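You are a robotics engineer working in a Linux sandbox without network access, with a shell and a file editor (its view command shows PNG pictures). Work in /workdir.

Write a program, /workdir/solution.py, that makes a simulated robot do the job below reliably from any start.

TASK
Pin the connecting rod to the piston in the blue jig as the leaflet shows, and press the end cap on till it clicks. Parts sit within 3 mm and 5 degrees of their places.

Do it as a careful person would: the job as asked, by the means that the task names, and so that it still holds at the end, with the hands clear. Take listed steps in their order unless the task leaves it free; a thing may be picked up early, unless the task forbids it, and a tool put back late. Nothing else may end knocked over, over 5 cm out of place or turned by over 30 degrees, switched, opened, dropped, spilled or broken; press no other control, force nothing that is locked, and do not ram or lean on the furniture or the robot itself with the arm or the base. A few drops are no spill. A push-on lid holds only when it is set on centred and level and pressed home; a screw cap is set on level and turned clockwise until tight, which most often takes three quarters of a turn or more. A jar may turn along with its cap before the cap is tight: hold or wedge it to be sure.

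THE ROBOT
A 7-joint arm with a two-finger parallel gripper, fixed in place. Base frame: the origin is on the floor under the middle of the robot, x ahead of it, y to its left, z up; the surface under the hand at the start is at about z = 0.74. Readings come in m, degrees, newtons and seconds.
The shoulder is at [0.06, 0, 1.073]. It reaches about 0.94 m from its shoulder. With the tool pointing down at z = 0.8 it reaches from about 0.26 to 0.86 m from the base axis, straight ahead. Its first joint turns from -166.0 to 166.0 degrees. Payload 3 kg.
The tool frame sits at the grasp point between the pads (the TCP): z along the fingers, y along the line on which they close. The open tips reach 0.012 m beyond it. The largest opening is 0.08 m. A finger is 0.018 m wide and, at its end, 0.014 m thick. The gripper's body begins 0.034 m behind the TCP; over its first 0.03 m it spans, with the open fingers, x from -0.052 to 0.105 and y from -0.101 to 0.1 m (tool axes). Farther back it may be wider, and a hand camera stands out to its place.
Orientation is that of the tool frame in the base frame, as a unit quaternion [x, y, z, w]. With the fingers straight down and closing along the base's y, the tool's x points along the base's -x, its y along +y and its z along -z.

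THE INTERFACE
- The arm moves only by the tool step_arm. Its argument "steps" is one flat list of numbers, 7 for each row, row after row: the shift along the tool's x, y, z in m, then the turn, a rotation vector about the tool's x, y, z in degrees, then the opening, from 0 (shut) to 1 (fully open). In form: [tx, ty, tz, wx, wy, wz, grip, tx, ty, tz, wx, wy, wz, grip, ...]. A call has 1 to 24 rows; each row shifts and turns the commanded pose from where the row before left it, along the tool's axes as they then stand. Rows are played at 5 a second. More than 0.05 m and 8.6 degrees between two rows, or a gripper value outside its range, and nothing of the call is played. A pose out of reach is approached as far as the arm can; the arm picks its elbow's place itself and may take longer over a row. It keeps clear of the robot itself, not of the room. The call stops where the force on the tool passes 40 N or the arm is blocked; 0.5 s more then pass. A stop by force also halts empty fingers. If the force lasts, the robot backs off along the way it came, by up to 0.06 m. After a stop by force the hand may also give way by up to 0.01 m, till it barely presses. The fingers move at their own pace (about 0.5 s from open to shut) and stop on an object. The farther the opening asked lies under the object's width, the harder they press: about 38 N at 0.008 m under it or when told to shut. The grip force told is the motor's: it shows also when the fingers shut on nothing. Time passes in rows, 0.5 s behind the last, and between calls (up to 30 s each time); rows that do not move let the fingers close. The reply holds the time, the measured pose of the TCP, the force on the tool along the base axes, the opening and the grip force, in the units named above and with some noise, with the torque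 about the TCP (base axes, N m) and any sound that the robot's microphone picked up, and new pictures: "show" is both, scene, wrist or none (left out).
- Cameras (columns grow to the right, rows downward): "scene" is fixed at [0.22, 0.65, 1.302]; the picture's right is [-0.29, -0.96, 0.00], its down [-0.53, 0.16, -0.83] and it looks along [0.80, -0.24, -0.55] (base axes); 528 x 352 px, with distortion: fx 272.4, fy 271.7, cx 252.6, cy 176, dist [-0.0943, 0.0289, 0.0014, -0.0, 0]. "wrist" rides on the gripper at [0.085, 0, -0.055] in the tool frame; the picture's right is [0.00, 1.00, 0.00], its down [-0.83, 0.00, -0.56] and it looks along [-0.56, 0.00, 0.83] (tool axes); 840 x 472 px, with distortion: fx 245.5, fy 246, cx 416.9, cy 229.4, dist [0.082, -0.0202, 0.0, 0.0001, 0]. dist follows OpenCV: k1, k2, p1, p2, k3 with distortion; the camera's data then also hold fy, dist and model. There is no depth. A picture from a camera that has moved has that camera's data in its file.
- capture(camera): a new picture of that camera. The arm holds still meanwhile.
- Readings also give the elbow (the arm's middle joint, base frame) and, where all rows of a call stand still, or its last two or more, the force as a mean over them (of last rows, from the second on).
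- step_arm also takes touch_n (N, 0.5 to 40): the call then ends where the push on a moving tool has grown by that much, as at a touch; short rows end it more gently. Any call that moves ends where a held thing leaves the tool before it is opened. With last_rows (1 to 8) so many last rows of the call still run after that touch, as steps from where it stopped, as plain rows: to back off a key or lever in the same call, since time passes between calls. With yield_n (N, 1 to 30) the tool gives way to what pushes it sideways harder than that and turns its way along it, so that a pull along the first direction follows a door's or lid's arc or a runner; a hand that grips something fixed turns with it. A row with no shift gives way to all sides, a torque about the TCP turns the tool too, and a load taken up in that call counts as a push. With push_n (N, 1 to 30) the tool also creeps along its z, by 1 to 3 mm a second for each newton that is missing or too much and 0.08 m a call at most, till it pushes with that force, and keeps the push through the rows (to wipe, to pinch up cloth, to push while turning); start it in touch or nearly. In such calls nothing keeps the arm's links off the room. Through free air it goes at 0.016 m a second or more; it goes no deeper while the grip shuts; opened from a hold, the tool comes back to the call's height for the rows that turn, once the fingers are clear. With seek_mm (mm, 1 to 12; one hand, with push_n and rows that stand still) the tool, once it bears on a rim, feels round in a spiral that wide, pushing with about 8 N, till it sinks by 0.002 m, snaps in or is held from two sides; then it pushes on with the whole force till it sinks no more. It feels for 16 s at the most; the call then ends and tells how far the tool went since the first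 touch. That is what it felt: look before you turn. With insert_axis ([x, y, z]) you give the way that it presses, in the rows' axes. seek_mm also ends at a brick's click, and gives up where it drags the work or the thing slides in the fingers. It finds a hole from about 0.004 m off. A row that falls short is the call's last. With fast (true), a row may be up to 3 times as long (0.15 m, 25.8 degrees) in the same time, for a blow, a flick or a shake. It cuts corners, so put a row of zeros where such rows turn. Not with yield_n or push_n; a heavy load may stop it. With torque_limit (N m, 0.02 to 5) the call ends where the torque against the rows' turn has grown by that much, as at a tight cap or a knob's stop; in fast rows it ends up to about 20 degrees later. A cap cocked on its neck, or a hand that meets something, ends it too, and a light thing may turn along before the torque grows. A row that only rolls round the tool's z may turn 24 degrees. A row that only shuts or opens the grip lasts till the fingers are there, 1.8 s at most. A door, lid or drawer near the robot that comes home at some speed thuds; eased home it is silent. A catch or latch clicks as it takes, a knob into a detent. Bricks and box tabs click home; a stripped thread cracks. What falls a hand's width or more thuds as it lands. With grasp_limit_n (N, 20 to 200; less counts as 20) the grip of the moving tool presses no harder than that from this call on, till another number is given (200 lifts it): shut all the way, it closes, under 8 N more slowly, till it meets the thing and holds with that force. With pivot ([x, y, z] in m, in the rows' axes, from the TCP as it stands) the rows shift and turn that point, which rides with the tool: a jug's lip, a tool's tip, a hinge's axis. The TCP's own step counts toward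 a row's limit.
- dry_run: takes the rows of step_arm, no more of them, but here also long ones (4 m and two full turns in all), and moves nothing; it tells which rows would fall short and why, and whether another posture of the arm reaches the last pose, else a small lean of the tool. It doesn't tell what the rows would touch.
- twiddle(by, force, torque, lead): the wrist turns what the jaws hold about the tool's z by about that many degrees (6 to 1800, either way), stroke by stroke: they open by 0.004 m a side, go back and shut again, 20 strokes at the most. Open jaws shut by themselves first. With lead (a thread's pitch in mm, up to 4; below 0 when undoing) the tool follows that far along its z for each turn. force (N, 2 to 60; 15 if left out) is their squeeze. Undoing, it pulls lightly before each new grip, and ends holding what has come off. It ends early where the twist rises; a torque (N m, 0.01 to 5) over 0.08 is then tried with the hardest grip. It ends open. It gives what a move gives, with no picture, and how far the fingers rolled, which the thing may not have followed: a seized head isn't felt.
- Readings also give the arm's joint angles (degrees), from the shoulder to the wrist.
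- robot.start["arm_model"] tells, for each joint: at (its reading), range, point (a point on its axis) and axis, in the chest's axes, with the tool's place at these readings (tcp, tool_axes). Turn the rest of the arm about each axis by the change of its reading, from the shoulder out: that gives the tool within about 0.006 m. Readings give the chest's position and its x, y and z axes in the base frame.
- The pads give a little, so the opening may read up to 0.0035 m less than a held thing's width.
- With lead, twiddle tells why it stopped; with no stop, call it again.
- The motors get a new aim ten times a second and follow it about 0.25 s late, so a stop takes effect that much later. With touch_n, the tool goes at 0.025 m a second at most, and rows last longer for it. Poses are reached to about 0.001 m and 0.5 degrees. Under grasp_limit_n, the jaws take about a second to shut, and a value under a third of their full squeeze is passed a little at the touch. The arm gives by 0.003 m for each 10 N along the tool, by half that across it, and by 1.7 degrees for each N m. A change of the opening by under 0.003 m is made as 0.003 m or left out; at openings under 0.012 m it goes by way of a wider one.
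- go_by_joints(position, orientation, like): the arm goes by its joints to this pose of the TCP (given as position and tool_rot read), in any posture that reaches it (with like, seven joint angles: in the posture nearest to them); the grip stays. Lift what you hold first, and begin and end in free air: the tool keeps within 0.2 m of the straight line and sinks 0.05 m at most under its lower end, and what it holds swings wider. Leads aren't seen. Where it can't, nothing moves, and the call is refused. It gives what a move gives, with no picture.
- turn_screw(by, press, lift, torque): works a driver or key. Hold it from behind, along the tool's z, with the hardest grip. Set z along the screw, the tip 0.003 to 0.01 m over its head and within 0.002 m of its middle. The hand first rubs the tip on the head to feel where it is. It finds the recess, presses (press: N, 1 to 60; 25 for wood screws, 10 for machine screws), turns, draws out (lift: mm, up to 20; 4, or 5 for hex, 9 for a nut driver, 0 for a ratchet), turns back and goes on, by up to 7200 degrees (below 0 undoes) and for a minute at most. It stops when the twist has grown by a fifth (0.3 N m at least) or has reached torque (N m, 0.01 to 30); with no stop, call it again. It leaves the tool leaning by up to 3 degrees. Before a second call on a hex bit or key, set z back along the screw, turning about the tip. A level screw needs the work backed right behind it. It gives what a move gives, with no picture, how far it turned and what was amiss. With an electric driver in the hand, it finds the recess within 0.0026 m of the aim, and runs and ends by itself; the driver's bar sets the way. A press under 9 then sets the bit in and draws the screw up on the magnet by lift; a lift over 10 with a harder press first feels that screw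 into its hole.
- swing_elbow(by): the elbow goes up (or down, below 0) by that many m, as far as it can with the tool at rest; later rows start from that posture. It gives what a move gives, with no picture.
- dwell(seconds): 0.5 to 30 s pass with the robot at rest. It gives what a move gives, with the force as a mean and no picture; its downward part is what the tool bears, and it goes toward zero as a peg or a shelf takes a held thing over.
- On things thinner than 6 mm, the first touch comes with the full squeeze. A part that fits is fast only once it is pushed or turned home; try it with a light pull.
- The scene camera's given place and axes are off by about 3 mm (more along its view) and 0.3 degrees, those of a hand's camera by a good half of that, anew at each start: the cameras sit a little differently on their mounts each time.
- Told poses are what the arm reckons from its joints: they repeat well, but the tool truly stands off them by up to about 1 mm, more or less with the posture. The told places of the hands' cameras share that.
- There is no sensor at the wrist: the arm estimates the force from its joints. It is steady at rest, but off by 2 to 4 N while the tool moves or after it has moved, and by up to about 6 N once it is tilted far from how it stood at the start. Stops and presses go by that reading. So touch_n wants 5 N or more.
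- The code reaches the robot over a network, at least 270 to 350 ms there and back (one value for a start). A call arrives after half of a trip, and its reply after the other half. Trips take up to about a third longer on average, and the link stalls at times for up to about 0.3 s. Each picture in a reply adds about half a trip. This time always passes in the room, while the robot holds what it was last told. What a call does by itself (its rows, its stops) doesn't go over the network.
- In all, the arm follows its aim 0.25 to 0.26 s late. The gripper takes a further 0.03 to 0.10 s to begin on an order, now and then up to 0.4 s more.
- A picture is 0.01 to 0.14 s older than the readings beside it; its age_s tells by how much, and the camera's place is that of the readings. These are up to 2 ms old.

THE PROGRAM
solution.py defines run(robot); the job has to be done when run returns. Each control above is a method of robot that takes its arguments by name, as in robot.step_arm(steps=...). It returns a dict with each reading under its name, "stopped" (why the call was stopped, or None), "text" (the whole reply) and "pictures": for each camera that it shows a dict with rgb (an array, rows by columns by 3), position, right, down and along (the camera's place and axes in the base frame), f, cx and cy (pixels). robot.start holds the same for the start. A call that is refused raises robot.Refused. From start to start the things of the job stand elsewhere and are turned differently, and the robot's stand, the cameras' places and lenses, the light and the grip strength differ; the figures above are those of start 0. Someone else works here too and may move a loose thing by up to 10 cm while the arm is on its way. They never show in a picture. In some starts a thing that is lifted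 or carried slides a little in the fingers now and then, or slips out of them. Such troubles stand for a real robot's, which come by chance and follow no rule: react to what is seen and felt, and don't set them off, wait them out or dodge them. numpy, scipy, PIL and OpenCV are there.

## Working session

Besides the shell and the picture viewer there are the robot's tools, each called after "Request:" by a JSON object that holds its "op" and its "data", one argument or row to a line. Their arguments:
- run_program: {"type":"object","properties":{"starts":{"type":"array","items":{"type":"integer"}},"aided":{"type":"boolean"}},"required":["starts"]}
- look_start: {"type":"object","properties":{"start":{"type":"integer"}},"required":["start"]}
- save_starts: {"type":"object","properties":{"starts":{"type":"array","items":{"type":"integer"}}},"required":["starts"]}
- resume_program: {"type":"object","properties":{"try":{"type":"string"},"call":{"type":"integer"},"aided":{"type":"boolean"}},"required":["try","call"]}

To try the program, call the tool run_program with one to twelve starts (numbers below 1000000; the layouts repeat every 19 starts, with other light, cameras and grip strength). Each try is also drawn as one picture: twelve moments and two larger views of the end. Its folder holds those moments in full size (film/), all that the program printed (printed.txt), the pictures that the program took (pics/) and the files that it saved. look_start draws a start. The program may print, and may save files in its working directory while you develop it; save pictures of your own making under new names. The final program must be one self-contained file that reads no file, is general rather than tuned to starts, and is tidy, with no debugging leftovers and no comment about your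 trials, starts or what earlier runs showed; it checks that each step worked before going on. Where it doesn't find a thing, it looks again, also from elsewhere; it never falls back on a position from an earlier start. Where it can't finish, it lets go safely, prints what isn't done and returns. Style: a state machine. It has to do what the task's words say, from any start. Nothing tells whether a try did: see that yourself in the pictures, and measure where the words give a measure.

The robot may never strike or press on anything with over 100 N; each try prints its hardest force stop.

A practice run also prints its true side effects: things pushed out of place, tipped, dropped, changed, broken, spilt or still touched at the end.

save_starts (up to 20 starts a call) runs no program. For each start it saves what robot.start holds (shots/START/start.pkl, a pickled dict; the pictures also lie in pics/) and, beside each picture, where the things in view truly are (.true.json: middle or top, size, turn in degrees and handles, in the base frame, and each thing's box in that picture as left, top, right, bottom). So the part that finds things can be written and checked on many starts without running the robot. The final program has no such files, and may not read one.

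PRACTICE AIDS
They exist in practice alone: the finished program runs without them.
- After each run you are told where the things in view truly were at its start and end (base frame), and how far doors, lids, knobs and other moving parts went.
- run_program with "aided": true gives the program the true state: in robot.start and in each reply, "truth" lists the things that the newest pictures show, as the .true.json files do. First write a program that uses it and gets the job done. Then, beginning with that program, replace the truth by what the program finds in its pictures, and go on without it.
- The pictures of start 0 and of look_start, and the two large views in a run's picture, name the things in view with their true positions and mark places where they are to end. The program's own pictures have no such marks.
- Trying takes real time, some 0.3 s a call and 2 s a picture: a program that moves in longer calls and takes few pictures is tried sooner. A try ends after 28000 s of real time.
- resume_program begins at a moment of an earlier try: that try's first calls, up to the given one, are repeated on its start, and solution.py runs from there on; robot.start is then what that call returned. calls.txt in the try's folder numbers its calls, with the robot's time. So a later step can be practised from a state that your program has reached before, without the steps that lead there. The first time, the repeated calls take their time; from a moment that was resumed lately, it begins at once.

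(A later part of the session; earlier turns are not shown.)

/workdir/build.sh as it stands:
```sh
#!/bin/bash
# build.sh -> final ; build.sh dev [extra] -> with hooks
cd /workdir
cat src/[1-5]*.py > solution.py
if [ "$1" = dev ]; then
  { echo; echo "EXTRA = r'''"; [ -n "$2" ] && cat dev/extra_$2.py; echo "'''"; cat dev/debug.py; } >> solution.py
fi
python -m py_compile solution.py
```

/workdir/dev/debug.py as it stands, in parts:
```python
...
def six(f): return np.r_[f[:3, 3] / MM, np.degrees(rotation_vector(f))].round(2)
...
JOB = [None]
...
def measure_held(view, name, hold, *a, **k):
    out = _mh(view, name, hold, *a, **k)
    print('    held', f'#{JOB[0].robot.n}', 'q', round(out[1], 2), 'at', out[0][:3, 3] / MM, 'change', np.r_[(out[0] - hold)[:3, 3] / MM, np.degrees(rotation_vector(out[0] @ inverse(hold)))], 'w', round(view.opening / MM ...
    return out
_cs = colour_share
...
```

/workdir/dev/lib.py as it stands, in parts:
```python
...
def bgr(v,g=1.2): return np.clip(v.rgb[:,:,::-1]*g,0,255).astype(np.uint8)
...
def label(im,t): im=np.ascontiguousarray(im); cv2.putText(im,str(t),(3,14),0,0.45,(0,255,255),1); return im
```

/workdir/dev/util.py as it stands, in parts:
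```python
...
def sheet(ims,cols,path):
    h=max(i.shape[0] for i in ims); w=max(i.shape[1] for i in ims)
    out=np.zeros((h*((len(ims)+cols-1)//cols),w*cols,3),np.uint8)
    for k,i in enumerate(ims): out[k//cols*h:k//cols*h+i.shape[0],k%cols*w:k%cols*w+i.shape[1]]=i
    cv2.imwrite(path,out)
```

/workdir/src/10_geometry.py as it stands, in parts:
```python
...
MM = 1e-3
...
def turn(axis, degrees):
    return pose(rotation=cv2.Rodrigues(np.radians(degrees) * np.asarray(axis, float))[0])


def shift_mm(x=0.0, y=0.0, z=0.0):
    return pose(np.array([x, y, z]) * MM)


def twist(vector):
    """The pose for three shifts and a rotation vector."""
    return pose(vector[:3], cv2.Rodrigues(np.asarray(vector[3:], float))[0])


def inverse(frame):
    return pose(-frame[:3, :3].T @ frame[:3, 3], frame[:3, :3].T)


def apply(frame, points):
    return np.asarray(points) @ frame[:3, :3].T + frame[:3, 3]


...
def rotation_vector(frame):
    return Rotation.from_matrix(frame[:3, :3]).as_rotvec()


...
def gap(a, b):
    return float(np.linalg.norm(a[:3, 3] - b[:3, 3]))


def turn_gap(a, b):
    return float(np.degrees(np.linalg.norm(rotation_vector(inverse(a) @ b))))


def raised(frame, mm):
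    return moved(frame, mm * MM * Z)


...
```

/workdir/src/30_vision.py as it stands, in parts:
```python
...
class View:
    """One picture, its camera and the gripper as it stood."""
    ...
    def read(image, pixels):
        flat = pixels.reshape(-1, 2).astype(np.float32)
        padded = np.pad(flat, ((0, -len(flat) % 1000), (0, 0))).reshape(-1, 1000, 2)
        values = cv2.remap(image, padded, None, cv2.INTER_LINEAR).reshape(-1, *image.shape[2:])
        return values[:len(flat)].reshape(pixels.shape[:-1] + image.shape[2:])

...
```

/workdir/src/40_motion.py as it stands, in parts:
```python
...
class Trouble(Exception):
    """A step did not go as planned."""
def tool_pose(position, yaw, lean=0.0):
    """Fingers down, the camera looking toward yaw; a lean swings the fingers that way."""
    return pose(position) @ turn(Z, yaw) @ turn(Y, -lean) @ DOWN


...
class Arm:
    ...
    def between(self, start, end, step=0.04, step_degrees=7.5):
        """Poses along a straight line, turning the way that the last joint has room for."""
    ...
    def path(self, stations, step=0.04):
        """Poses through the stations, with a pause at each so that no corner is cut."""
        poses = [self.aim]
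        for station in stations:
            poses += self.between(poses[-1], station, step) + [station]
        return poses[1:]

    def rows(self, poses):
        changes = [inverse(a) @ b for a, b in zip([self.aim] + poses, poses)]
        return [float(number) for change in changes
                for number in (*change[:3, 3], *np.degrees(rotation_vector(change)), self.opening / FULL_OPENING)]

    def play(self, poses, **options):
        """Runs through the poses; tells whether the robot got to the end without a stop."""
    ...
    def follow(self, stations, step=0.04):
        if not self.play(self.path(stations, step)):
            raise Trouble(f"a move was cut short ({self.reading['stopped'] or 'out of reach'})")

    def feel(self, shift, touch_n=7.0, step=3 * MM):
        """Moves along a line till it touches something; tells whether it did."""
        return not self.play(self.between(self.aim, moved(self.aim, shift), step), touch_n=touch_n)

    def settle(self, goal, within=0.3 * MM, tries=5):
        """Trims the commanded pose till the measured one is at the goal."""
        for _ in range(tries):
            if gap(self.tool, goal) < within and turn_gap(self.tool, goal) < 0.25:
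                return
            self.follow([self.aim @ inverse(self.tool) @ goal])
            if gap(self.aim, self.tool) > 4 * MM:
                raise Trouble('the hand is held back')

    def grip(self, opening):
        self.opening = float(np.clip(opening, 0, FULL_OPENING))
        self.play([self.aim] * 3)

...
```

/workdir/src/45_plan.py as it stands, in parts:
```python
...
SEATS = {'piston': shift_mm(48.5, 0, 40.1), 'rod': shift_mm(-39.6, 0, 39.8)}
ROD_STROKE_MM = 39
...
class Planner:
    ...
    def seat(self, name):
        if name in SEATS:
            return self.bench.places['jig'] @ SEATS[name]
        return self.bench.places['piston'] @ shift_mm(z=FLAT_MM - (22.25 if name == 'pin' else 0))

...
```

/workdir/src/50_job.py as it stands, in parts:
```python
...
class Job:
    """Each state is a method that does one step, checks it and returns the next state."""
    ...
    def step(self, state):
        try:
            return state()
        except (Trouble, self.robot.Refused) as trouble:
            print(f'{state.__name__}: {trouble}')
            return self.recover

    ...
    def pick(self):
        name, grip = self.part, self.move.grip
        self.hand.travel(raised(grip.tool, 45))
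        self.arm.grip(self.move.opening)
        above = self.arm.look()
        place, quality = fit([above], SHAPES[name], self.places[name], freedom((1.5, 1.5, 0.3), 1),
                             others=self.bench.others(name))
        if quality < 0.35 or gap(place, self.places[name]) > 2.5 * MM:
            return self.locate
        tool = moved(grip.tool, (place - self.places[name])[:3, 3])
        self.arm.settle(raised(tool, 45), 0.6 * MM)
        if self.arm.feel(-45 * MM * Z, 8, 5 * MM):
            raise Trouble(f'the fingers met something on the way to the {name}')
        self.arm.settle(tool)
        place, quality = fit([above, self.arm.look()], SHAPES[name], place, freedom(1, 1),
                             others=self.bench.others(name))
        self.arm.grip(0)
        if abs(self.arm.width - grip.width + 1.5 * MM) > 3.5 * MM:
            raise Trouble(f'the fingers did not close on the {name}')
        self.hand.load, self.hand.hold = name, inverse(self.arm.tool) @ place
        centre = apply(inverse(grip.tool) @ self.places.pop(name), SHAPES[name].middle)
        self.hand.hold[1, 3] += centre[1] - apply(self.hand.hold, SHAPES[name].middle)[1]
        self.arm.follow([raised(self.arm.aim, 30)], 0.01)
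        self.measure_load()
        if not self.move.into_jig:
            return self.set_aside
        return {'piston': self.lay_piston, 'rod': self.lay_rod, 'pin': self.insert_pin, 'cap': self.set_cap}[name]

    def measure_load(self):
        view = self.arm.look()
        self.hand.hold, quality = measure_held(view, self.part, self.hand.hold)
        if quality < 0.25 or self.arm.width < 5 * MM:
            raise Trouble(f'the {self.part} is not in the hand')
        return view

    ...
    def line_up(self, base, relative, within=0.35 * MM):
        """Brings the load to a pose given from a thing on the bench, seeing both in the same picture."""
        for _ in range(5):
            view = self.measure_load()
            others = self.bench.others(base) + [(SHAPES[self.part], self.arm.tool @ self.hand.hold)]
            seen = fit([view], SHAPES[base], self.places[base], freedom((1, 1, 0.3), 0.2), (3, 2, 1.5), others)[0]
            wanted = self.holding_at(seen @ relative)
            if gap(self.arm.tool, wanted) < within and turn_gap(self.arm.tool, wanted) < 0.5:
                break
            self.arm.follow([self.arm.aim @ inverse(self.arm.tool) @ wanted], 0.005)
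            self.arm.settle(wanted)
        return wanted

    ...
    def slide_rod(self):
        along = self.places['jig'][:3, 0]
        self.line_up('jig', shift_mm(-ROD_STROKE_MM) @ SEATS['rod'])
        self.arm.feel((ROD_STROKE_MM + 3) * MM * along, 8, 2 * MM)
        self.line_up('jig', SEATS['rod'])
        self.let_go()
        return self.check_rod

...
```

```bash
cd /workdir && cat runs/010_start4/printed.txt
```

```text
[find_jig:piston] #0 t=0.0
still
[-0.4  -0.1  -0.1   0.24 -0.08 -0.16]
[-0.4  -0.1  -0.1   0.24 -0.08 -0.16]
[-0.3  -0.1  -0.1   0.24 -0.08 -0.16]
[-0.3  -0.1  -0.1   0.24 -0.08 -0.16]
ramp [0. 1. 0.]
0.2 [-0.4  -0.1  -0.1   0.24 -0.08 -0.16]
0.4 [-0.3  -0.1  -0.1   0.24 -0.08 -0.16]
0.6 [-0.4  -0.1  -0.1   0.24 -0.08 -0.16]
0.8 [-0.4  -0.1  -0.1   0.24 -0.08 -0.16]
1.0 [-0.2   0.5  -0.1   0.24 -0.08 -0.16]
1.2 [-0.3   0.5   0.    0.24 -0.08 -0.16]
1.4 [-0.3   0.5   0.    0.24 -0.08 -0.16]
1.6 [-0.5   1.8   0.    0.24 -0.08 -0.16]
1.8 [-0.5   1.8   0.    0.24 -0.08 -0.16]
2.0 [-0.5   1.8   0.    0.24 -0.08 -0.16]
1.8 [-0.5   1.8   0.    0.24 -0.08 -0.16]
1.6 [-0.5   1.8   0.    0.24 -0.08 -0.16]
1.4 [-0.5   1.8   0.    0.24 -0.08 -0.16]
1.2 [-0.6   1.4  -0.1   0.24 -0.08 -0.16]
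1.0 [-0.6   1.4  -0.2   0.24 -0.08 -0.16]
0.8 [-0.5   1.4  -0.2   0.24 -0.08 -0.16]
0.6 [-0.3  -0.2  -0.2   0.24 -0.08 -0.16]
0.4 [-0.3  -0.2  -0.2   0.24 -0.08 -0.16]
0.2 [-0.3  -0.2  -0.2   0.24 -0.08 -0.16]
0.0 [-0.3  -0.2  -0.2   0.24 -0.08 -0.16]
-0.2 [-0.3  -0.2  -0.2   0.24 -0.08 -0.16]
-0.4 [-0.3  -0.2  -0.2   0.24 -0.08 -0.16]
ramp [1. 0. 0.]
0.2 [-0.3  -0.2  -0.2   0.24 -0.08 -0.16]
0.4 [-0.3  -0.2  -0.2   0.24 -0.08 -0.16]
0.6 [ 0.6  -0.7   0.    0.24 -0.08 -0.16]
0.8 [ 0.5  -0.6   0.    0.24 -0.08 -0.16]
1.0 [ 0.5  -0.6   0.    0.24 -0.08 -0.16]
1.2 [ 0.5  -0.7   0.    0.24 -0.08 -0.16]
1.4 [ 0.5  -0.6   0.    0.24 -0.08 -0.16]
1.6 [ 0.5  -0.6   0.    0.24 -0.08 -0.16]
1.8 [ 1.3  -0.5   0.1   0.24 -0.08 -0.16]
2.0 [ 1.3  -0.5   0.1   0.24 -0.08 -0.16]
1.8 [ 1.3  -0.5   0.1   0.24 -0.08 -0.16]
1.6 [ 1.3  -0.5   0.1   0.24 -0.08 -0.16]
1.4 [ 1.3  -0.5   0.1   0.24 -0.08 -0.16]
1.2 [ 1.3  -0.5   0.1   0.24 -0.08 -0.16]
1.0 [ 1.3  -0.5   0.1   0.24 -0.08 -0.16]
0.8 [ 0.5  -0.7   0.1   0.24 -0.08 -0.16]
0.6 [ 0.5  -0.8   0.    0.24 -0.08 -0.16]
0.4 [ 0.5  -0.8   0.    0.24 -0.08 -0.16]
0.2 [-0.2   0.1   0.    0.24 -0.08 -0.16]
0.0 [-0.2   0.1  -0.1   0.24 -0.08 -0.16]
-0.2 [-0.2   0.1  -0.1   0.24 -0.08 -0.16]
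-0.4 [-0.9  -0.9   0.1   0.24 -0.08 -0.16]
ramp [0. 0. 1.]
0.2 [-0.9  -0.9   0.    0.24 -0.08 -0.16]
0.4 [-0.9  -0.9   0.1   0.24 -0.08 -0.16]
0.6 [-0.9  -0.7   1.2   0.24 -0.08 -0.16]
0.8 [-0.9  -0.7   1.    0.24 -0.08 -0.16]
1.0 [-0.9  -0.7   1.1   0.24 -0.08 -0.16]
1.2 [-0.9  -0.7   1.1   0.24 -0.08 -0.16]
1.4 [-0.9  -0.7   1.    0.24 -0.08 -0.16]
1.6 [-0.8  -0.5   2.2   0.24 -0.08 -0.16]
1.8 [-0.8  -0.5   2.    0.24 -0.08 -0.16]
2.0 [-0.8  -0.5   2.1   0.24 -0.08 -0.16]
1.8 [-0.8  -0.5   2.1   0.24 -0.08 -0.16]
1.6 [-0.8  -0.5   2.1   0.24 -0.08 -0.16]
1.4 [-0.8  -0.5   2.1   0.24 -0.08 -0.16]
1.2 [-0.9  -0.8   0.6   0.24 -0.08 -0.16]
1.0 [-0.9  -0.8   0.8   0.24 -0.08 -0.16]
0.8 [-0.9  -0.8   0.8   0.24 -0.08 -0.16]
0.6 [-0.9  -0.8   0.8   0.24 -0.08 -0.16]
0.4 [-0.9  -0.8   0.8   0.24 -0.08 -0.16]
0.2 [-0.8  -0.8   0.    0.24 -0.08 -0.16]
0.0 [-0.8  -0.8   0.2   0.24 -0.08 -0.16]
-0.2 [-0.8  -0.8   0.2   0.24 -0.08 -0.16]
-0.4 [-0.8  -0.8   0.2   0.24 -0.08 -0.16]
approach from above
[-0.45 -0.58  0.64  0.24 -0.08 -0.16]
[-0.77 -0.15  0.15  0.24 -0.08 -0.16]
[-0.73 -0.32 -0.27  0.24 -0.08 -0.16]
[-0.54 -0.56  0.19  0.24 -0.08 -0.16]
[-0.73 -0.23  0.08  0.24 -0.08 -0.16]
[-1.    0.15  0.03  0.24 -0.08 -0.16]
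[-0.5  -0.09 -0.31  0.24 -0.08 -0.16]
[-0.8  -0.28 -0.69  0.24 -0.08 -0.16]
[-0.66 -0.43  0.11  0.24 -0.08 -0.16]
[-0.32 -0.24  0.5   0.24 -0.08 -0.16]
```

```bash
cd /workdir && python - <<'E'
s=open('src/40_motion.py').read()
a=s.index('    def settle('); b=s.index('    def grip(')
s=s[:a]+'''    def misses(self, goal, within):
        return np.linalg.norm((goal - self.tool)[:2, 3]) > within or turn_gap(self.tool, goal) > 0.5

    def settle(self, goal, within):
        """Comes down onto a pose till the measured one is there; joint friction would swallow a small side step."""
        aim = goal
        for gain in (1.0, 0.7, 0.5, 0.5, 0.5):
            self.follow([raised(aim, 6), aim], 4 * MM)
            if not self.misses(goal, within):
                return
            if gap(aim, self.tool) > 4 * MM:
                raise Trouble('the hand is held back')
            miss = inverse(self.tool) @ goal
            aim = aim @ twist(gain * np.r_[miss[:3, 3], rotation_vector(miss)])

'''+s[b:]
open('src/40_motion.py','w').write(s)
s=open('src/50_job.py').read()
s=s.replace('''        self.arm.settle(raised(tool, 45), 0.6 * MM)
        if self.arm.feel(-45 * MM * Z, 8, 5 * MM):
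            raise Trouble(f'the fingers met something on the way to the {name}')
        self.arm.settle(tool)
''','''        self.arm.follow([raised(tool, 45)])
        if self.arm.feel(-45 * MM * Z, 8, 5 * MM):
            raise Trouble(f'the fingers met something on the way to the {name}')
''')
s=s.replace('''        for _ in range(5):
            view = self.measure_load()''','''        for _ in range(4):
            view = self.measure_load()''')
s=s.replace('''            if gap(self.arm.tool, wanted) < within and turn_gap(self.arm.tool, wanted) < 0.5:
                break
            self.arm.follow([self.arm.aim @ inverse(self.arm.tool) @ wanted], 0.005)
            self.arm.settle(wanted)
''','''            if gap(self.arm.tool, wanted) < 1.2 * MM and not self.arm.misses(wanted, 1.3 * within):
                break
            self.arm.settle(wanted, within)
''')
s=s.replace('''        self.line_up('jig', shift_mm(-ROD_STROKE_MM) @ SEATS['rod'])
        self.arm.feel((ROD_STROKE_MM + 3) * MM * along, 8, 2 * MM)
        self.line_up('jig', SEATS['rod'])
''','''        self.measure_load()
        self.arm.feel((ROD_STROKE_MM + 3) * MM * along, 8, 2 * MM)
        self.measure_load()
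''')
open('src/50_job.py','w').write(s)
s=open('dev/debug.py').read()
s=s.replace("""'w', round(view.opening / MM, 1))
""","""'w', round(view.opening / MM, 1), *(['| vs seat', six(inverse(JOB[0].planner.seat(name)) @ view.tool @ out[0])] if gap(JOB[0].planner.seat(name), view.tool @ out[0]) < 0.06 else []))
""")
open('dev/debug.py','w').write(s)
E
./build.sh dev circlip
```

```text
(no output)
```

Request:
{"op": "run_program", "data": {
  "starts": [4],
  "aided": true
}}

```text
start 4: the program ran to its end; ended at 302 s after 130 calls; force stops 0; side effects: none; picture: runs/011_start4/film.png
truly, at the start (base frame, m): piston middle [0.432, 0.192, 0.765], turned 61.0 degrees; connecting rod middle [0.436, 0.113, 0.748], turned -8.0 degrees; piston pin middle [0.681, 0.102, 0.758], turned -16.0 degrees; end cap middle [0.674, -0.165, 0.745], turned -61.0 degrees
truly, at the end (base frame, m): piston middle [0.471, 0.241, 0.766], turned 131.0 degrees; connecting rod middle [0.368, 0.08, 0.748], turned -10.0 degrees; piston pin middle [0.681, 0.102, 0.758], turned -16.0 degrees
e:piston] #77 t=168.8
    colour 0.96 q 0.75
     piston [470.07 241.54 766.13] tilt 90.2 yaw -178 err [-0.93  0.54  0.13] 90
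[find_circlip:piston] #82 t=180.2
[choose_grip:piston] #82 t=180.2
    move JIG open 76 w 54 pick yaw/lean -144 52 goal [584.35  90.72 782.01] -90 38
[pick:piston] #82 t=180.2
    #88 t=198.0 {'touch_n': 8}   [0.4703, 0.2394, 0.7957] [0.9, 2.5, 0.7] 0.0756 {'out of reach, approached as far as the arm can': 'row 6 (row 6: joint 2, 5 at its end (1 is at the shoulder); short by 0.006 m and 1.0 degrees)'}
pick: the fingers met something on the way to the piston
[recover:piston] #88 t=198.0
[locate:piston] #91 t=203.1
    colour 0.97 q 0.76
     piston [470.13 241.65 766.19] tilt 90.2 yaw -171 err [-0.87  0.65  0.19] 90
[find_circlip:piston] #96 t=214.6
[choose_grip:piston] #96 t=214.6
    move JIG open 76 w 54 pick yaw/lean -144 52 goal [584.35  90.73 782.01] -90 38
[pick:piston] #96 t=214.6
    #102 t=232.4 {'touch_n': 8}   [0.4702, 0.2403, 0.7917] [0.5, 3.7, 0.5] 0.0756 {'out of reach, approached as far as the arm can': 'row 7 (row 7: joint 2, 5 at its end (1 is at the shoulder); short by 0.007 m and 1.0 degrees)'}
pick: the fingers met something on the way to the piston
[recover:piston] #102 t=232.4
[locate:piston] #105 t=237.5
    colour 0.97 q 0.76
     piston [470.12 241.54 766.01] tilt 90.1 yaw -167 err [-0.88  0.54  0.01] 90
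[find_circlip:piston] #110 t=248.9
[choose_grip:piston] #110 t=248.9
    move JIG open 76 w 54 pick yaw/lean -145 52 goal [584.35  90.72 782.01] -90 38
[pick:piston] #110 t=248.9
    #116 t=266.8 {'touch_n': 8}   [0.4704, 0.239, 0.7952] [0.5, 3.8, 0.6] 0.0756 {'out of reach, approached as far as the arm can': 'row 6 (row 6: joint 2, 5 at its end (1 is at the shoulder); short by 0.006 m and 1.0 degrees)'}
pick: the fingers met something on the way to the piston
[recover:piston] #116 t=266.8
[locate:piston] #119 t=272.0
    colour 0.96 q 0.74
     piston [470.28 241.68 765.83] tilt 90.2 yaw -177 err [-0.72  0.68 -0.17] 90
[find_circlip:piston] #124 t=283.5
[choose_grip:piston] #124 t=283.5
    move JIG open 76 w 54 pick yaw/lean -144 52 goal [584.35  90.72 782.01] -90 38
[pick:piston] #124 t=283.5
    #130 t=301.4 {'touch_n': 8}   [0.4699, 0.2395, 0.7949] [0.3, 2.8, -0.6] 0.0756 {'out of reach, approached as far as the arm can': 'row 6 (row 6: joint 2, 5 at its end (1 is at the shoulder); short by 0.006 m and 1.0 degrees)'}
pick: the fingers met something on the way to the piston
[recover:piston] #130 t=301.4
```

```bash
cd /workdir && cat runs/011_start4/printed.txt
```

```text
[find_jig:piston] #0 t=0.0
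[survey:piston] #2 t=3.1
[calibrate_camera:piston] #14 t=20.1
    mount [ 0.89  0.83  0.71  0.13 -0.02 -0.05] jig [584.4   32.76 739.52  -0.03  -0.09  90.  ]
[find_parts:piston] #22 t=37.4
    cpu 10.8
     piston [431.1  191.85 764.77] tilt 9.1 yaw -120 err [-0.9  -0.15 -0.23] 10
     rod [435.73 113.24 747.24] tilt 0.3 yaw 172 err [-0.27  0.24 -0.76] 0
     pin [679.82 102.3  757.77] tilt 0.3 yaw -6 err [-1.18  0.3  -0.23] 0
     cap [ 673.25 -165.2   743.87] tilt 0.2 yaw 1 err [-0.75 -0.2  -1.13] 0
[locate:piston] #22 t=37.4
    colour 0.95 q 0.73
     piston [430.98 192.12 764.76] tilt 9.6 yaw -119 err [-1.02  0.12 -0.24] 10
[find_circlip:piston] #26 t=53.9
[choose_grip:piston] #35 t=79.2
    move JIG open 76 w 54 pick yaw/lean 61 8 goal [584.33  85.52 783.8 ] -90 2
[pick:piston] #35 t=79.2
    #40 t=90.5 {'touch_n': 8}   [0.431, 0.1903, 0.7686] [-1.0, 1.6, 1.0] 0.076 
    held #44 q 0.83 at [-6.14  0.63  2.97] change [ 0.04  0.61 -0.17  0.18 -0.21 -0.13] w 53.6
[lay_piston:piston] #44 t=94.5
    #45 t=97.1 {} STOP stopped in row 4: the held thing left the tool; the commanded pose is now the measured one [0.4375, 0.186, 0.8385] [-1.5, 2.4, 0.3] 0.0 
lay_piston: a move was cut short (stopped in row 4: the held thing left the tool; the commanded pose is now the measured one)
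[recover:piston] #45 t=97.1
[locate:piston] #48 t=102.5
     piston [438.06 187.73 764.77] tilt 9.3 yaw -125 err [-32.94 -53.27  -1.23] 90
[survey:piston] #52 t=106.5
[find_parts:piston] #64 t=126.7
    cpu 12.5
     piston [469.82 241.58 766.4 ] tilt 89.6 yaw -125 err [-1.18  0.58  0.4 ] 90
     rod [367.02  79.76 747.41] tilt 0.4 yaw 170 err [-0.98 -0.24 -0.59] 0
     pin [ 832.92 -177.05  748.52] tilt 90.1 yaw 179 err [ 151.92 -279.05   -9.48] 0
     cap [ 673.18 -164.98  743.54] tilt 0.2 yaw -1 err [-0.82  0.02 -1.46] 0
[locate:piston] #64 t=126.7
    colour 0.97 q 0.75
     piston [470.09 241.65 765.95] tilt 89.9 yaw -167 err [-0.91  0.65 -0.05] 90
[find_circlip:piston] #68 t=146.0
[choose_grip:piston] #68 t=146.0
    move JIG open 76 w 54 pick yaw/lean -144 52 goal [584.35  90.72 782.01] -90 38
[pick:piston] #68 t=146.0
    #74 t=163.7 {'touch_n': 8}   [0.4696, 0.2391, 0.7957] [-0.1, 3.9, 0.3] 0.0756 {'out of reach, approached as far as the arm can': 'row 6 (row 6: joint 2, 5 at its end (1 is at the shoulder); short by 0.006 m and 1.0 degrees)'}
pick: the fingers met something on the way to the piston
[recover:piston] #74 t=163.7
[locate:piston] #77 t=168.8
    colour 0.96 q 0.75
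     piston [470.07 241.54 766.13] tilt 90.2 yaw -178 err [-0.93  0.54  0.13] 90
[find_circlip:piston] #82 t=180.2
[choose_grip:piston] #82 t=180.2
    move JIG open 76 w 54 pick yaw/lean -144 52 goal [584.35  90.72 782.01] -90 38
[pick:piston] #82 t=180.2
    #88 t=198.0 {'touch_n': 8}   [0.4703, 0.2394, 0.7957] [0.9, 2.5, 0.7] 0.0756 {'out of reach, approached as far as the arm can': 'row 6 (row 6: joint 2, 5 at its end (1 is at the shoulder); short by 0.006 m and 1.0 degrees)'}
pick: the fingers met something on the way to the piston
[recover:piston] #88 t=198.0
[locate:piston] #91 t=203.1
    colour 0.97 q 0.76
     piston [470.13 241.65 766.19] tilt 90.2 yaw -171 err [-0.87  0.65  0.19] 90
[find_circlip:piston] #96 t=214.6
[choose_grip:piston] #96 t=214.6
    move JIG open 76 w 54 pick yaw/lean -144 52 goal [584.35  90.73 782.01] -90 38
[pick:piston] #96 t=214.6
    #102 t=232.4 {'touch_n': 8}   [0.4702, 0.2403, 0.7917] [0.5, 3.7, 0.5] 0.0756 {'out of reach, approached as far as the arm can': 'row 7 (row 7: joint 2, 5 at its end (1 is at the shoulder); short by 0.007 m and 1.0 degrees)'}
pick: the fingers met something on the way to the piston
[recover:piston] #102 t=232.4
[locate:piston] #105 t=237.5
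    colour 0.97 q 0.76
     piston [470.12 241.54 766.01] tilt 90.1 yaw -167 err [-0.88  0.54  0.01] 90
[find_circlip:piston] #110 t=248.9
[choose_grip:piston] #110 t=248.9
    move JIG open 76 w 54 pick yaw/lean -145 52 goal [584.35  90.72 782.01] -90 38
[pick:piston] #110 t=248.9
    #116 t=266.8 {'touch_n': 8}   [0.4704, 0.239, 0.7952] [0.5, 3.8, 0.6] 0.0756 {'out of reach, approached as far as the arm can': 'row 6 (row 6: joint 2, 5 at its end (1 is at the shoulder); short by 0.006 m and 1.0 degrees)'}
pick: the fingers met something on the way to the piston
[recover:piston] #116 t=266.8
[locate:piston] #119 t=272.0
    colour 0.96 q 0.74
     piston [470.28 241.68 765.83] tilt 90.2 yaw -177 err [-0.72  0.68 -0.17] 90
[find_circlip:piston] #124 t=283.5
[choose_grip:piston] #124 t=283.5
    move JIG open 76 w 54 pick yaw/lean -144 52 goal [584.35  90.72 782.01] -90 38
[pick:piston] #124 t=283.5
    #130 t=301.4 {'touch_n': 8}   [0.4699, 0.2395, 0.7949] [0.3, 2.8, -0.6] 0.0756 {'out of reach, approached as far as the arm can': 'row 6 (row 6: joint 2, 5 at its end (1 is at the shoulder); short by 0.006 m and 1.0 degrees)'}
pick: the fingers met something on the way to the piston
[recover:piston] #130 t=301.4
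```

```bash
cd /workdir && sed -n 38,50p runs/011_start4/calls.txt | cut -c1-900; ls runs/011_start4/pics | grep png | tr '\n' ' '; python - <<'E'
import cv2,numpy as np
a=[cv2.imread(f'/workdir/runs/011_start4/pics/{n:03d}_wrist.png') for n in (41,44,50,52)]
cv2.imwrite('/workdir/pics/a.png',np.vstack([np.hstack(a[:2]),np.hstack(a[2:])]))
E
```

```text
38 86.2 s capture
39 87.7 s step_arm
40 90.5 s step_arm
41 90.8 s capture
42 92.7 s step_arm
43 94.5 s step_arm
44 94.9 s capture
45 97.1 s step_arm
46 98.6 s step_arm
47 100.6 s step_arm
48 102.5 s step_arm
49 104.5 s step_arm
50 104.9 s capture
000_scene.png 000_wrist.png 002_wrist.png 005_wrist.png 007_wrist.png 010_wrist.png 012_wrist.png 015_wrist.png 017_wrist.png 020_wrist.png 022_wrist.png 025_wrist.png 027_wrist.png 031_wrist.png 033_wrist.png 036_wrist.png 039_wrist.png 043_wrist.png 046_wrist.png 050_wrist.png 054_wrist.png 057_wrist.png 065_wrist.png 067_wrist.png 070_wrist.png 072_wrist.png 074_wrist.png 077_wrist.png 079_wrist.png 081_wrist.png 084_wrist.png 086_wrist.png 091_wrist.png 101_wrist.png 103_wrist.png 108_wrist.png 118_wrist.png 120_wrist.png 125_wrist.png 134_wrist.png 136_wrist.png 141_wrist.png 150_wrist.png 152_wrist.png 157_wrist.png [ WARN:0@0.008] global loadsave.cpp:275 findDecoder imread_('/workdir/runs/011_start4/pics/041_wrist.png'): can't open/read file: check file path/integrity
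[ WARN:0@0.008] global loadsave.cpp:275 findDecoder imread_('/workdir/runs/011_start4/pics/044_wrist.png'): can't open/read file: check file path/integrity
[ WARN:0@0.019] global loadsave.cpp:275 findDecoder imread_('/workdir/runs/011_start4/pics/052_wrist.png'): can't open/read file: check file path/integrity
Traceback (most recent call last):
  File "<stdin>", line 3, in <module>
ValueError: all the input arrays must have same number of dimensions, but the array at index 0 has 3 dimension(s) and the array at index 1 has 1 dimension(s)
```

View /workdir/pics/a.png

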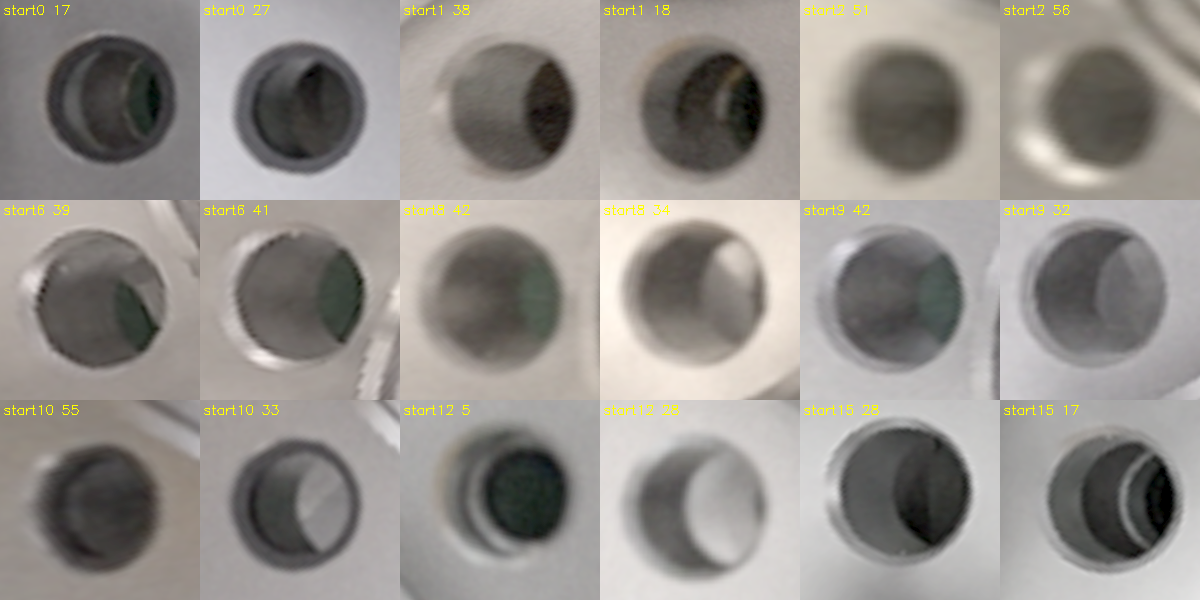

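```bash
cd /workdir && cat >> dev/lib.py <<'E'
def load(run):
    L=pickle.load(open(f'runs/{run}/log.pkl','rb')); F=sorted(glob.glob(f'runs/{run}/pics/*_wrist.png'),key=lambda f:int(f.split('/')[-1].split('_')[0]))
    F=F[len(F)-len(L):]
    class E(dict):
        @functools.cached_property
        def v(s):
            v=View(dict(s['pic'],rgb=cv2.imread(s['file'])[:,:,::-1]),s['tool'],s['width']); v.camera=v.told@s['mount']; return v
    return {e['n']:E(e,file=f) for e,f in zip(L,F)}
def show(run,ns,cols=2,scale=0.85,crop=None):
    L=load(run); ims=[]
    for n in ns:
        im=bgr(L[n].v)
        if crop: im=im[crop[1]:crop[3],crop[0]:crop[2]]
        ims.append(label(cv2.resize(im,None,fx=scale,fy=scale,interpolation=cv2.INTER_CUBIC),f"{n} {L[n]['state']}"))
    sheet(ims,cols,'pics/a.png')
def six(f): return np.r_[f[:3, 3] / MM, np.degrees(rotation_vector(f))].round(2)
E
python -c "
exec(open('dev/lib.py').read())
show('011_start4',[41,44,50,52])"
```

```text
(no output)
```

View /workdir/pics/a.png

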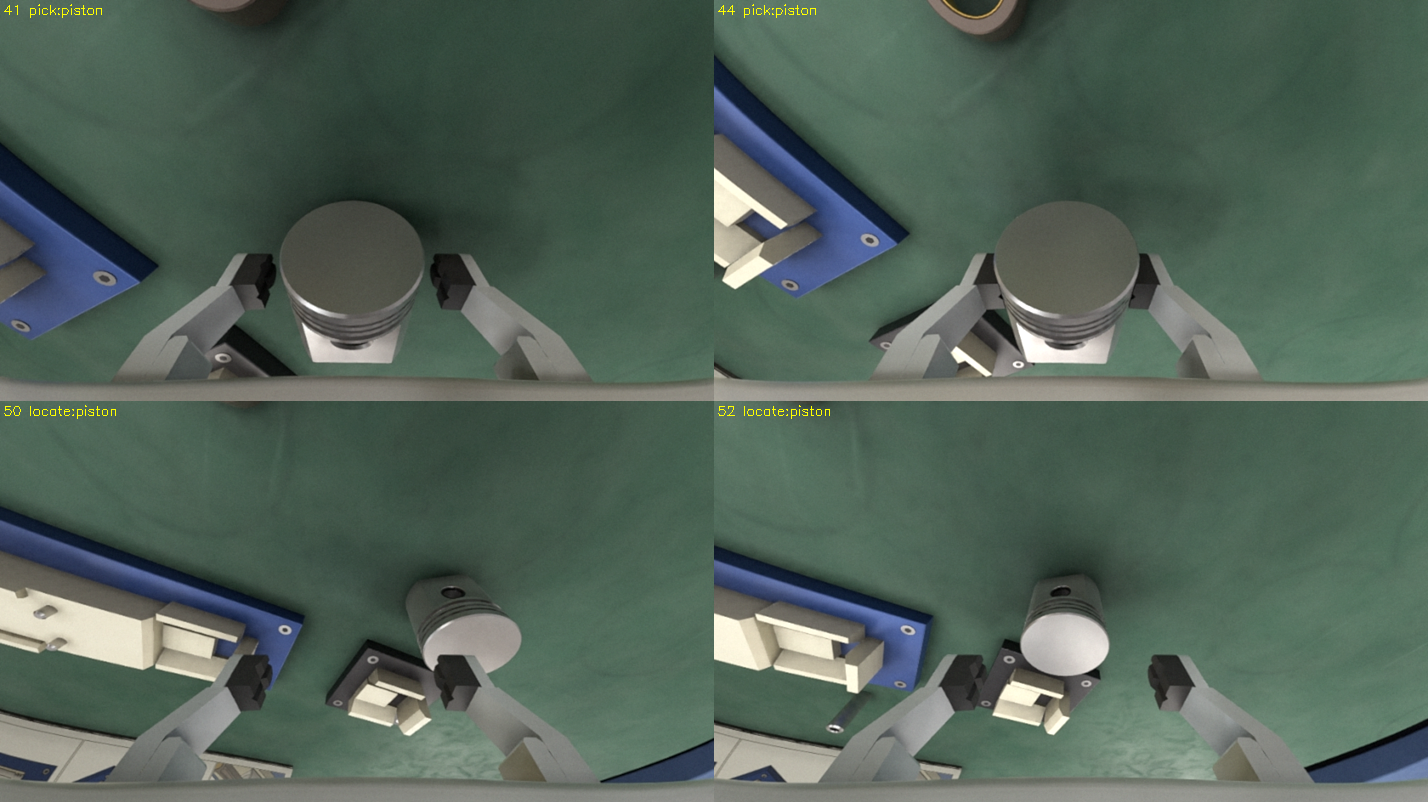

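```bash
cd /workdir && python -c "
import pickle,pprint
s=pickle.load(open('shots/0/start.pkl','rb')); pprint.pprint(s['arm_model'],width=200); print(s['text'])"
```

```text
{'at': [28.46, -19.22, 1.61, 140.87, 0.63, 58.24, 29.73],
 'axis': [[0.0, 0.0, 1.0], [-0.4766, 0.8791, 0.0], [-0.2894, -0.1569, 0.9442], [-0.4998, 0.8661, -0.0093], [0.7397, 0.4212, -0.5248], [-0.4948, 0.869, 0.0], [0.0016, 0.001, -1.0]],
 'point': [[0.06, 0.0, 0.0], [0.06, 0.0, 0.0], [-0.0315, -0.0496, 0.2984], [0.0359, -0.0104, 0.3255], [0.3571, 0.1735, 0.1942], [0.3571, 0.1735, 0.1942], [0.4337, 0.2172, 0.0874]],
 'range': [[-164.0, 164.0], [-99.0, 99.0], [-164.0, 164.0], [6.0, 174.0], [-164.0, 164.0], [-33.0, 179.0], [-209.0, 119.0]],
 'slides': [False, False, False, False, False, False, False],
 'tcp': [0.4339, 0.2173, -0.0126],
 'tool_axes': [[-1.0, 0.0012, -0.0016], [0.0012, 1.0, 0.001], [0.0016, 0.001, -1.0]]}
time_s: 0.0
position: [0.434, 0.217, 1.0602]
tool_rot: [0.001, 1.0, 0.001, 0.001]
ft_force: [0.0, 0.0, 0.0]
torque: [0.0, 0.0, 0.0]
grip_width: 0.08
grasp_force: 0.1
joint angles: [28.5, -19.2, 1.6, 140.9, 0.6, 58.2, 29.7]
elbow: [0.036, -0.01, 1.3989]
chest position: [-0.0001, 0.0001, 1.073]
chest axes: [[1.0, -0.0002, 0.0], [0.0002, 1.0, 0.0], [0.0, 0.0, 1.0]]
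```

View /workdir/runs/011_start4/film.png

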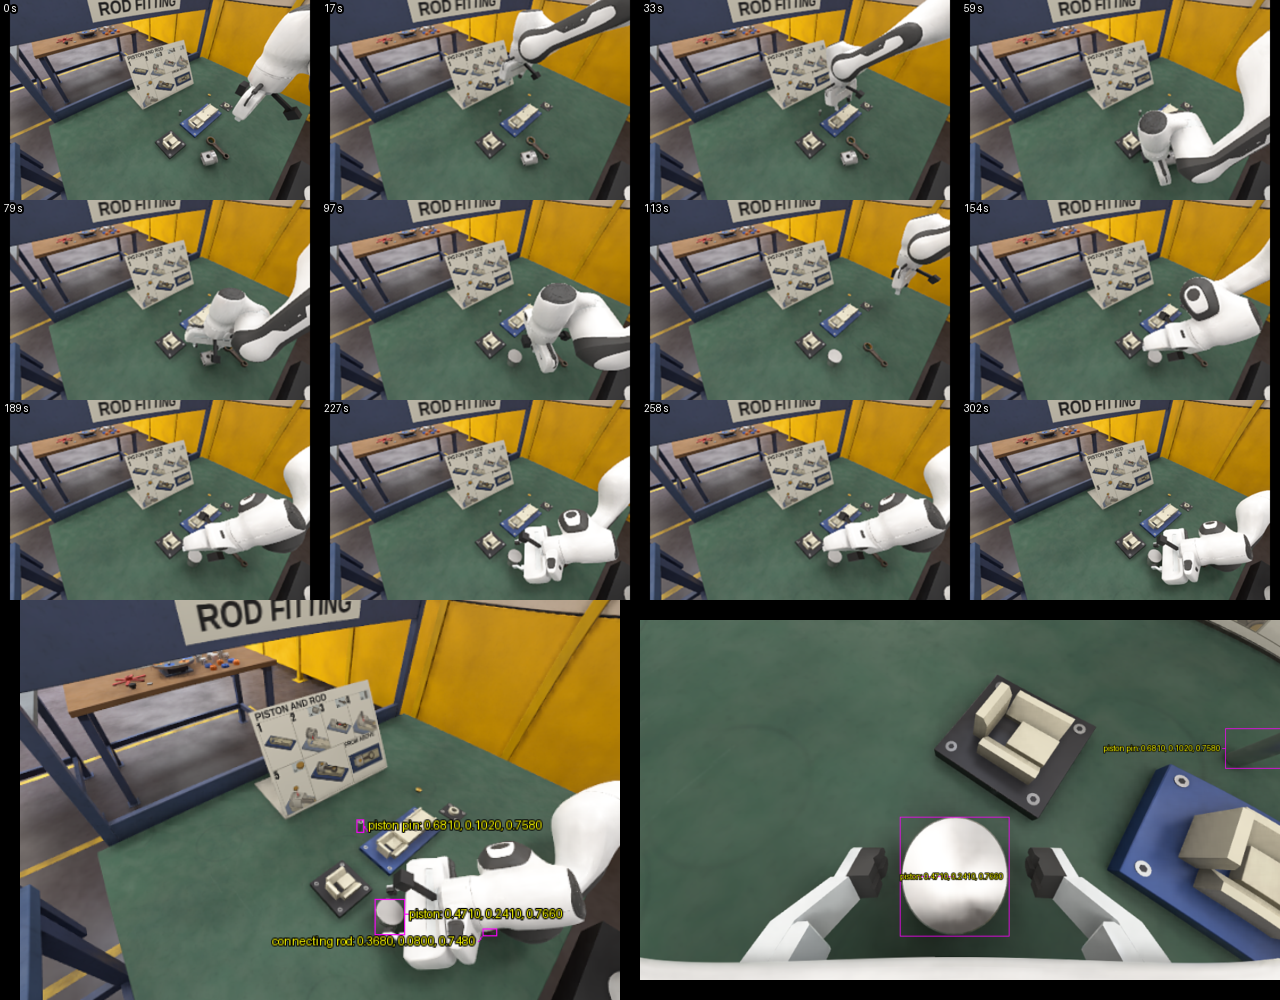

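```bash
cd /workdir && cat > dev/extra_fine.py <<'E'
def find_jig(self):
    arm=self.arm
    for r,az in ((0.36,0),(0.44,0),(0.53,0)):
        p=arm.shoulder*(1,1,0)+apply(turn(Z,az),(r,0,0.87))
        for yaw in (90,-90,135,-45):
            arm.play(arm.path([tool_pose(p,az+yaw,0)]))
            print('r',r,'yaw',yaw,arm.reading['joint angles'])
            for lean in (-52,0,36,0):
                g=tool_pose(p,az+yaw,lean)
                d=self.robot.dry_run(steps=arm.rows(arm.between(arm.aim,g,0.2,30)))
                ok=arm.play(arm.path([g]))
                print('    lean',lean,ok,arm.reading['joint angles'],arm.reading['elbow'],round(gap(arm.tool,g)*1e3,1),d['text'][-110:].replace('\n','|'))
    return None
Job.find_jig=find_jig
E
./build.sh dev fine
```

```text
(no output)
```

Request:
{"op": "run_program", "data": {
  "starts": [4],
  "aided": true
}}

```text
start 4: the program ran to its end; ended at 206 s after 117 calls; force stops 0; side effects: none; picture: runs/012_start4/film.png
truly, at the start (base frame, m): piston middle [0.432, 0.192, 0.765], turned 61.0 degrees; connecting rod middle [0.436, 0.113, 0.748], turned -8.0 degrees; piston pin middle [0.681, 0.102, 0.758], turned -16.0 degrees; end cap middle [0.674, -0.165, 0.745], turned -61.0 degrees
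truly, at the end (base frame, m): piston middle [0.432, 0.192, 0.765], turned 61.0 degrees; connecting rod middle [0.436, 0.113, 0.748], turned -8.0 degrees; piston pin middle [0.681, 0.102, 0.758], turned -16.0 degrees; end cap middle [0.674, -0.165, 0.745], turned -61.0 degrees; leaflet middle [0.921, 0.023, 0.873], turned -93.0 degrees
4.1, 49.4, 102.6, 0.3] [0.297, 0.1079, 1.2699] 1.1 every row is in reach
    lean 0 True [-93.3, -37.8, 99.0, 144.5, 57.9, 45.9, 5.0] [0.1532, 0.199, 1.3151] 1.1 every row is in reach
    lean 36 True [-84.4, -47.9, 113.2, 151.3, 82.7, 7.3, 2.4] [0.1111, 0.2619, 1.2611] 0.8 every row is in reach
    lean 0 True [-93.2, -37.1, 99.1, 144.7, 57.2, 44.8, 5.4] [0.1531, 0.196, 1.317] 1.2 every row is in reach
r 0.53 yaw 90 [-125.9, -26.3, 127.1, 129.8, 34.3, 39.0, -113.9]
    lean -52 True [-98.9, -61.1, 111.3, 125.1, 8.4, 45.3, -78.9] [0.181, 0.276, 1.1998] 1.4 every row is in reach
    lean 0 True [-127.7, -25.1, 129.0, 130.0, 32.1, 38.1, -112.3] [0.221, 0.1041, 1.337] 1.1 every row is in reach
    lean 36 True [-143.2, -29.5, 131.4, 123.2, 65.4, 67.5, -143.9] [0.2601, 0.0719, 1.321] 1.0 every row is in reach
    lean 0 True [-117.5, -33.1, 118.3, 128.8, 44.6, 43.6, -120.1] [0.219, 0.1491, 1.3161] 1.6 every row is in reach
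r 0.53 yaw -90 [-105.6, -57.9, 102.3, 125.9, 68.4, 62.9, 47.2]
    lean -52 True [-140.5, -44.6, 119.6, 118.7, 81.8, 94.6, 27.4] [0.299, 0.1039, 1.27] 0.9 every row is in reach
    lean 0 True [-105.6, -57.2, 102.5, 126.2, 68.1, 62.0, 47.4] [0.2111, 0.2441, 1.2291] 1.4 every row is in reach
    lean 36 True [-93.7, -79.8, 101.2, 124.7, 53.4, 56.5, 67.6] [0.161, 0.308, 1.1131] 1.5 every row is in reach
    lean 0 True [-106.0, -56.4, 102.9, 126.1, 67.5, 61.7, 47.5] [0.213, 0.241, 1.2319] 1.1 every row is in reach
r 0.53 yaw 135 [-124.7, -26.8, 126.0, 129.9, 35.4, 38.8, -159.4]
    lean -52 True [-98.3, -56.3, 119.9, 144.0, 41.4, -8.6, -136.1] [0.1723, 0.2721, 1.2141] 0.9 every row is in reach
    lean 0 True [-125.7, -26.3, 127.1, 130.0, 34.1, 38.5, -158.7] [0.221, 0.111, 1.3339] 1.0 every row is in reach
    lean 36 True [-144.9, -40.9, 131.1, 105.8, 46.4, 87.2, -170.2] [0.2992, 0.0921, 1.276] 1.9 every row is in reach
    lean 0 True [-117.0, -33.6, 117.8, 128.7, 44.9, 43.8, -165.6] [0.2189, 0.1509, 1.315] 1.3 every row is in reach
r 0.53 yaw -45 [-105.6, -57.6, 102.3, 126.0, 68.3, 62.6, 2.3]
    lean -52 True [-147.2, -57.5, 122.6, 91.9, 58.0, 113.8, 5.1] [0.3419, 0.099, 1.205] 1.1 every row is in reach
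    lean 0 True [-105.9, -56.5, 102.8, 126.2, 67.6, 61.8, 2.6] [0.2118, 0.2412, 1.2319] 1.3 every row is in reach
    lean 36 True [-89.7, -71.4, 107.7, 136.2, 86.3, 28.5, 4.4] [0.1369, 0.3079, 1.1499] 1.6 every row is in reach
    lean 0 True [-105.8, -56.3, 102.9, 126.3, 67.3, 61.3, 2.6] [0.2122, 0.2411, 1.2332] 1.3 every row is in reach
```

```bash
cd /workdir && cut -c1-200 runs/012_start4/printed.txt | head -40
```

```text
[find_jig:piston] #0 t=0.0
r 0.36 yaw 90 [20.2, -7.6, -21.9, 163.6, -7.5, 23.5, -84.6]
    lean -52 True [20.9, 5.4, -1.5, 150.9, -56.6, 62.4, -25.2] [0.1659, 0.038, 1.3799] 0.7 every row is in reach
    lean 0 True [18.0, -7.3, -19.5, 163.5, -5.8, 23.5, -85.9] [0.103, -0.0151, 1.396] 0.4 every row is in reach
    lean 36 True [27.0, -1.9, -38.8, 155.9, 50.6, 46.5, -144.1] [0.132, -0.0221, 1.3911] 0.9 every row is in reach
    lean 0 True [18.1, -7.6, -19.7, 163.7, -6.1, 23.4, -85.5] [0.102, -0.015, 1.3971] 1.1 every row is in reach
r 0.36 yaw -90 [-1.5, -7.1, 1.6, 163.8, 0.7, 23.0, 89.4]
    lean -52 True [-1.5, 5.7, -17.9, 150.9, 58.2, 63.8, 24.1] [0.1689, -0.0279, 1.3798] 0.8 every row is in reach
    lean 0 True [-0.7, -7.0, 0.7, 163.5, 0.0, 23.6, 90.1] [0.1031, 0.0012, 1.3969] 0.5 every row is in reach
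    lean 36 True [-68.9, -50.3, 97.9, 158.1, 30.0, 36.5, 87.1] [0.046, 0.2632, 1.2661] 1.0 every row is in reach
    lean 0 True [-67.2, -20.4, 76.3, 161.0, 41.3, 30.8, 60.9] [0.0981, 0.1161, 1.3761] 0.6 every row is in reach
r 0.36 yaw 135 [-30.3, -8.1, 32.9, 163.2, 11.0, 24.2, -142.9]
    lean -52 True [-29.0, -7.0, 41.9, 165.4, -105.5, 39.8, -22.8] [0.1058, 0.0371, 1.3941] 1.0 every row is in reach
    lean 0 True [-5.9, -7.0, 6.5, 163.5, 2.0, 23.6, -136.4] [0.1028, 0.0049, 1.3971] 0.7 every row is in reach
    lean 36 True [-7.5, 6.6, -1.4, 143.2, 23.2, 62.7, -160.7] [0.1772, -0.0171, 1.377] 0.9 every row is in reach
    lean 0 True [-5.0, -7.1, 5.4, 163.6, 1.2, 23.4, -135.7] [0.103, 0.004, 1.3971] 0.8 every row is in reach
r 0.36 yaw -45 [-20.9, -7.6, 22.7, 163.5, 7.2, 23.7, 39.9]
    lean -52 True [-25.5, 16.5, 12.7, 133.7, 22.5, 77.7, 18.4] [0.2189, -0.0561, 1.353] 0.6 every row is in reach
    lean 0 True [-18.9, -7.6, 20.5, 163.6, 6.8, 23.4, 40.3] [0.1019, 0.016, 1.3959] 0.9 every row is in reach
    lean 36 True [-67.1, -49.1, 109.4, 163.3, 92.1, 9.5, 2.2] [0.0322, 0.267, 1.259] 1.1 every row is in reach
    lean 0 True [-74.1, -36.7, 85.7, 158.4, 60.6, 43.4, 3.3] [0.0891, 0.1992, 1.3301] 0.6 every row is in reach
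r 0.44 yaw 90 [-108.0, -12.4, 111.6, 148.2, 23.9, 29.3, -107.2]
    lean -52 True [-84.3, -56.0, 107.0, 142.4, 7.9, 40.6, -75.7] [0.111, 0.282, 1.2299] 1.5 every row is in reach
    lean 0 True [-108.8, -11.9, 112.2, 148.1, 23.1, 29.5, -106.6] [0.163, 0.0659, 1.376] 0.9 every row is in reach
    lean 36 True [-136.2, -15.5, 126.0, 140.5, 60.6, 58.3, -146.7] [0.2011, 0.0419, 1.3651] 0.6 every row is in reach
    lean 0 True [-110.5, -10.8, 113.7, 148.5, 20.7, 28.6, -104.7] [0.1632, 0.0601, 1.377] 0.9 every row is in reach
r 0.44 yaw -90 [-92.2, -43.5, 97.8, 143.9, 62.6, 50.1, 47.3]
    lean -52 True [-135.4, -30.9, 117.0, 135.7, 74.4, 85.6, 21.8] [0.2501, 0.084, 1.3249] 0.9 every row is in reach
    lean 0 True [-92.5, -41.7, 98.4, 144.0, 61.2, 48.5, 48.4] [0.151, 0.2163, 1.3011] 0.8 every row is in reach
    lean 36 True [-81.4, -67.3, 102.2, 142.4, 46.9, 46.7, 72.0] [0.095, 0.307, 1.1788] 0.5 every row is in reach
    lean 0 True [-92.7, -41.1, 98.3, 144.1, 60.8, 48.2, 48.2] [0.152, 0.2129, 1.3029] 0.6 every row is in reach
r 0.44 yaw 135 [-118.6, -8.2, 121.0, 148.7, 14.8, 27.9, -145.8]
    lean -52 True [-82.9, -55.2, 107.2, 162.6, -0.4, -13.1, -95.4] [0.104, 0.2809, 1.2329] 1.2 every row is in reach
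    lean 0 True [-124.4, -6.8, 126.4, 149.1, 11.8, 27.2, -143.5] [0.1627, 0.0331, 1.381] 1.2 every row is in reach
    lean 36 True [-141.2, -25.1, 131.9, 126.2, 38.8, 75.6, -170.3] [0.2421, 0.067, 1.3361] 1.3 every row is in reach
    lean 0 True [-113.2, -10.0, 116.1, 148.6, 19.5, 28.3, -148.8] [0.164, 0.0542, 1.378] 0.7 every row is in reach
r 0.44 yaw -45 [-93.0, -39.0, 98.8, 144.4, 59.0, 46.5, 4.3]
    lean -52 True [-140.1, -43.7, 123.0, 114.1, 49.4, 102.6, 0.3] [0.297, 0.1079, 1.2699] 1.1 every row is in reach
    lean 0 True [-93.3, -37.8, 99.0, 144.5, 57.9, 45.9, 5.0] [0.1532, 0.199, 1.3151] 1.1 every row is in reach
    lean 36 True [-84.4, -47.9, 113.2, 151.3, 82.7, 7.3, 2.4] [0.1111, 0.2619, 1.2611] 0.8 every row is in reach
```

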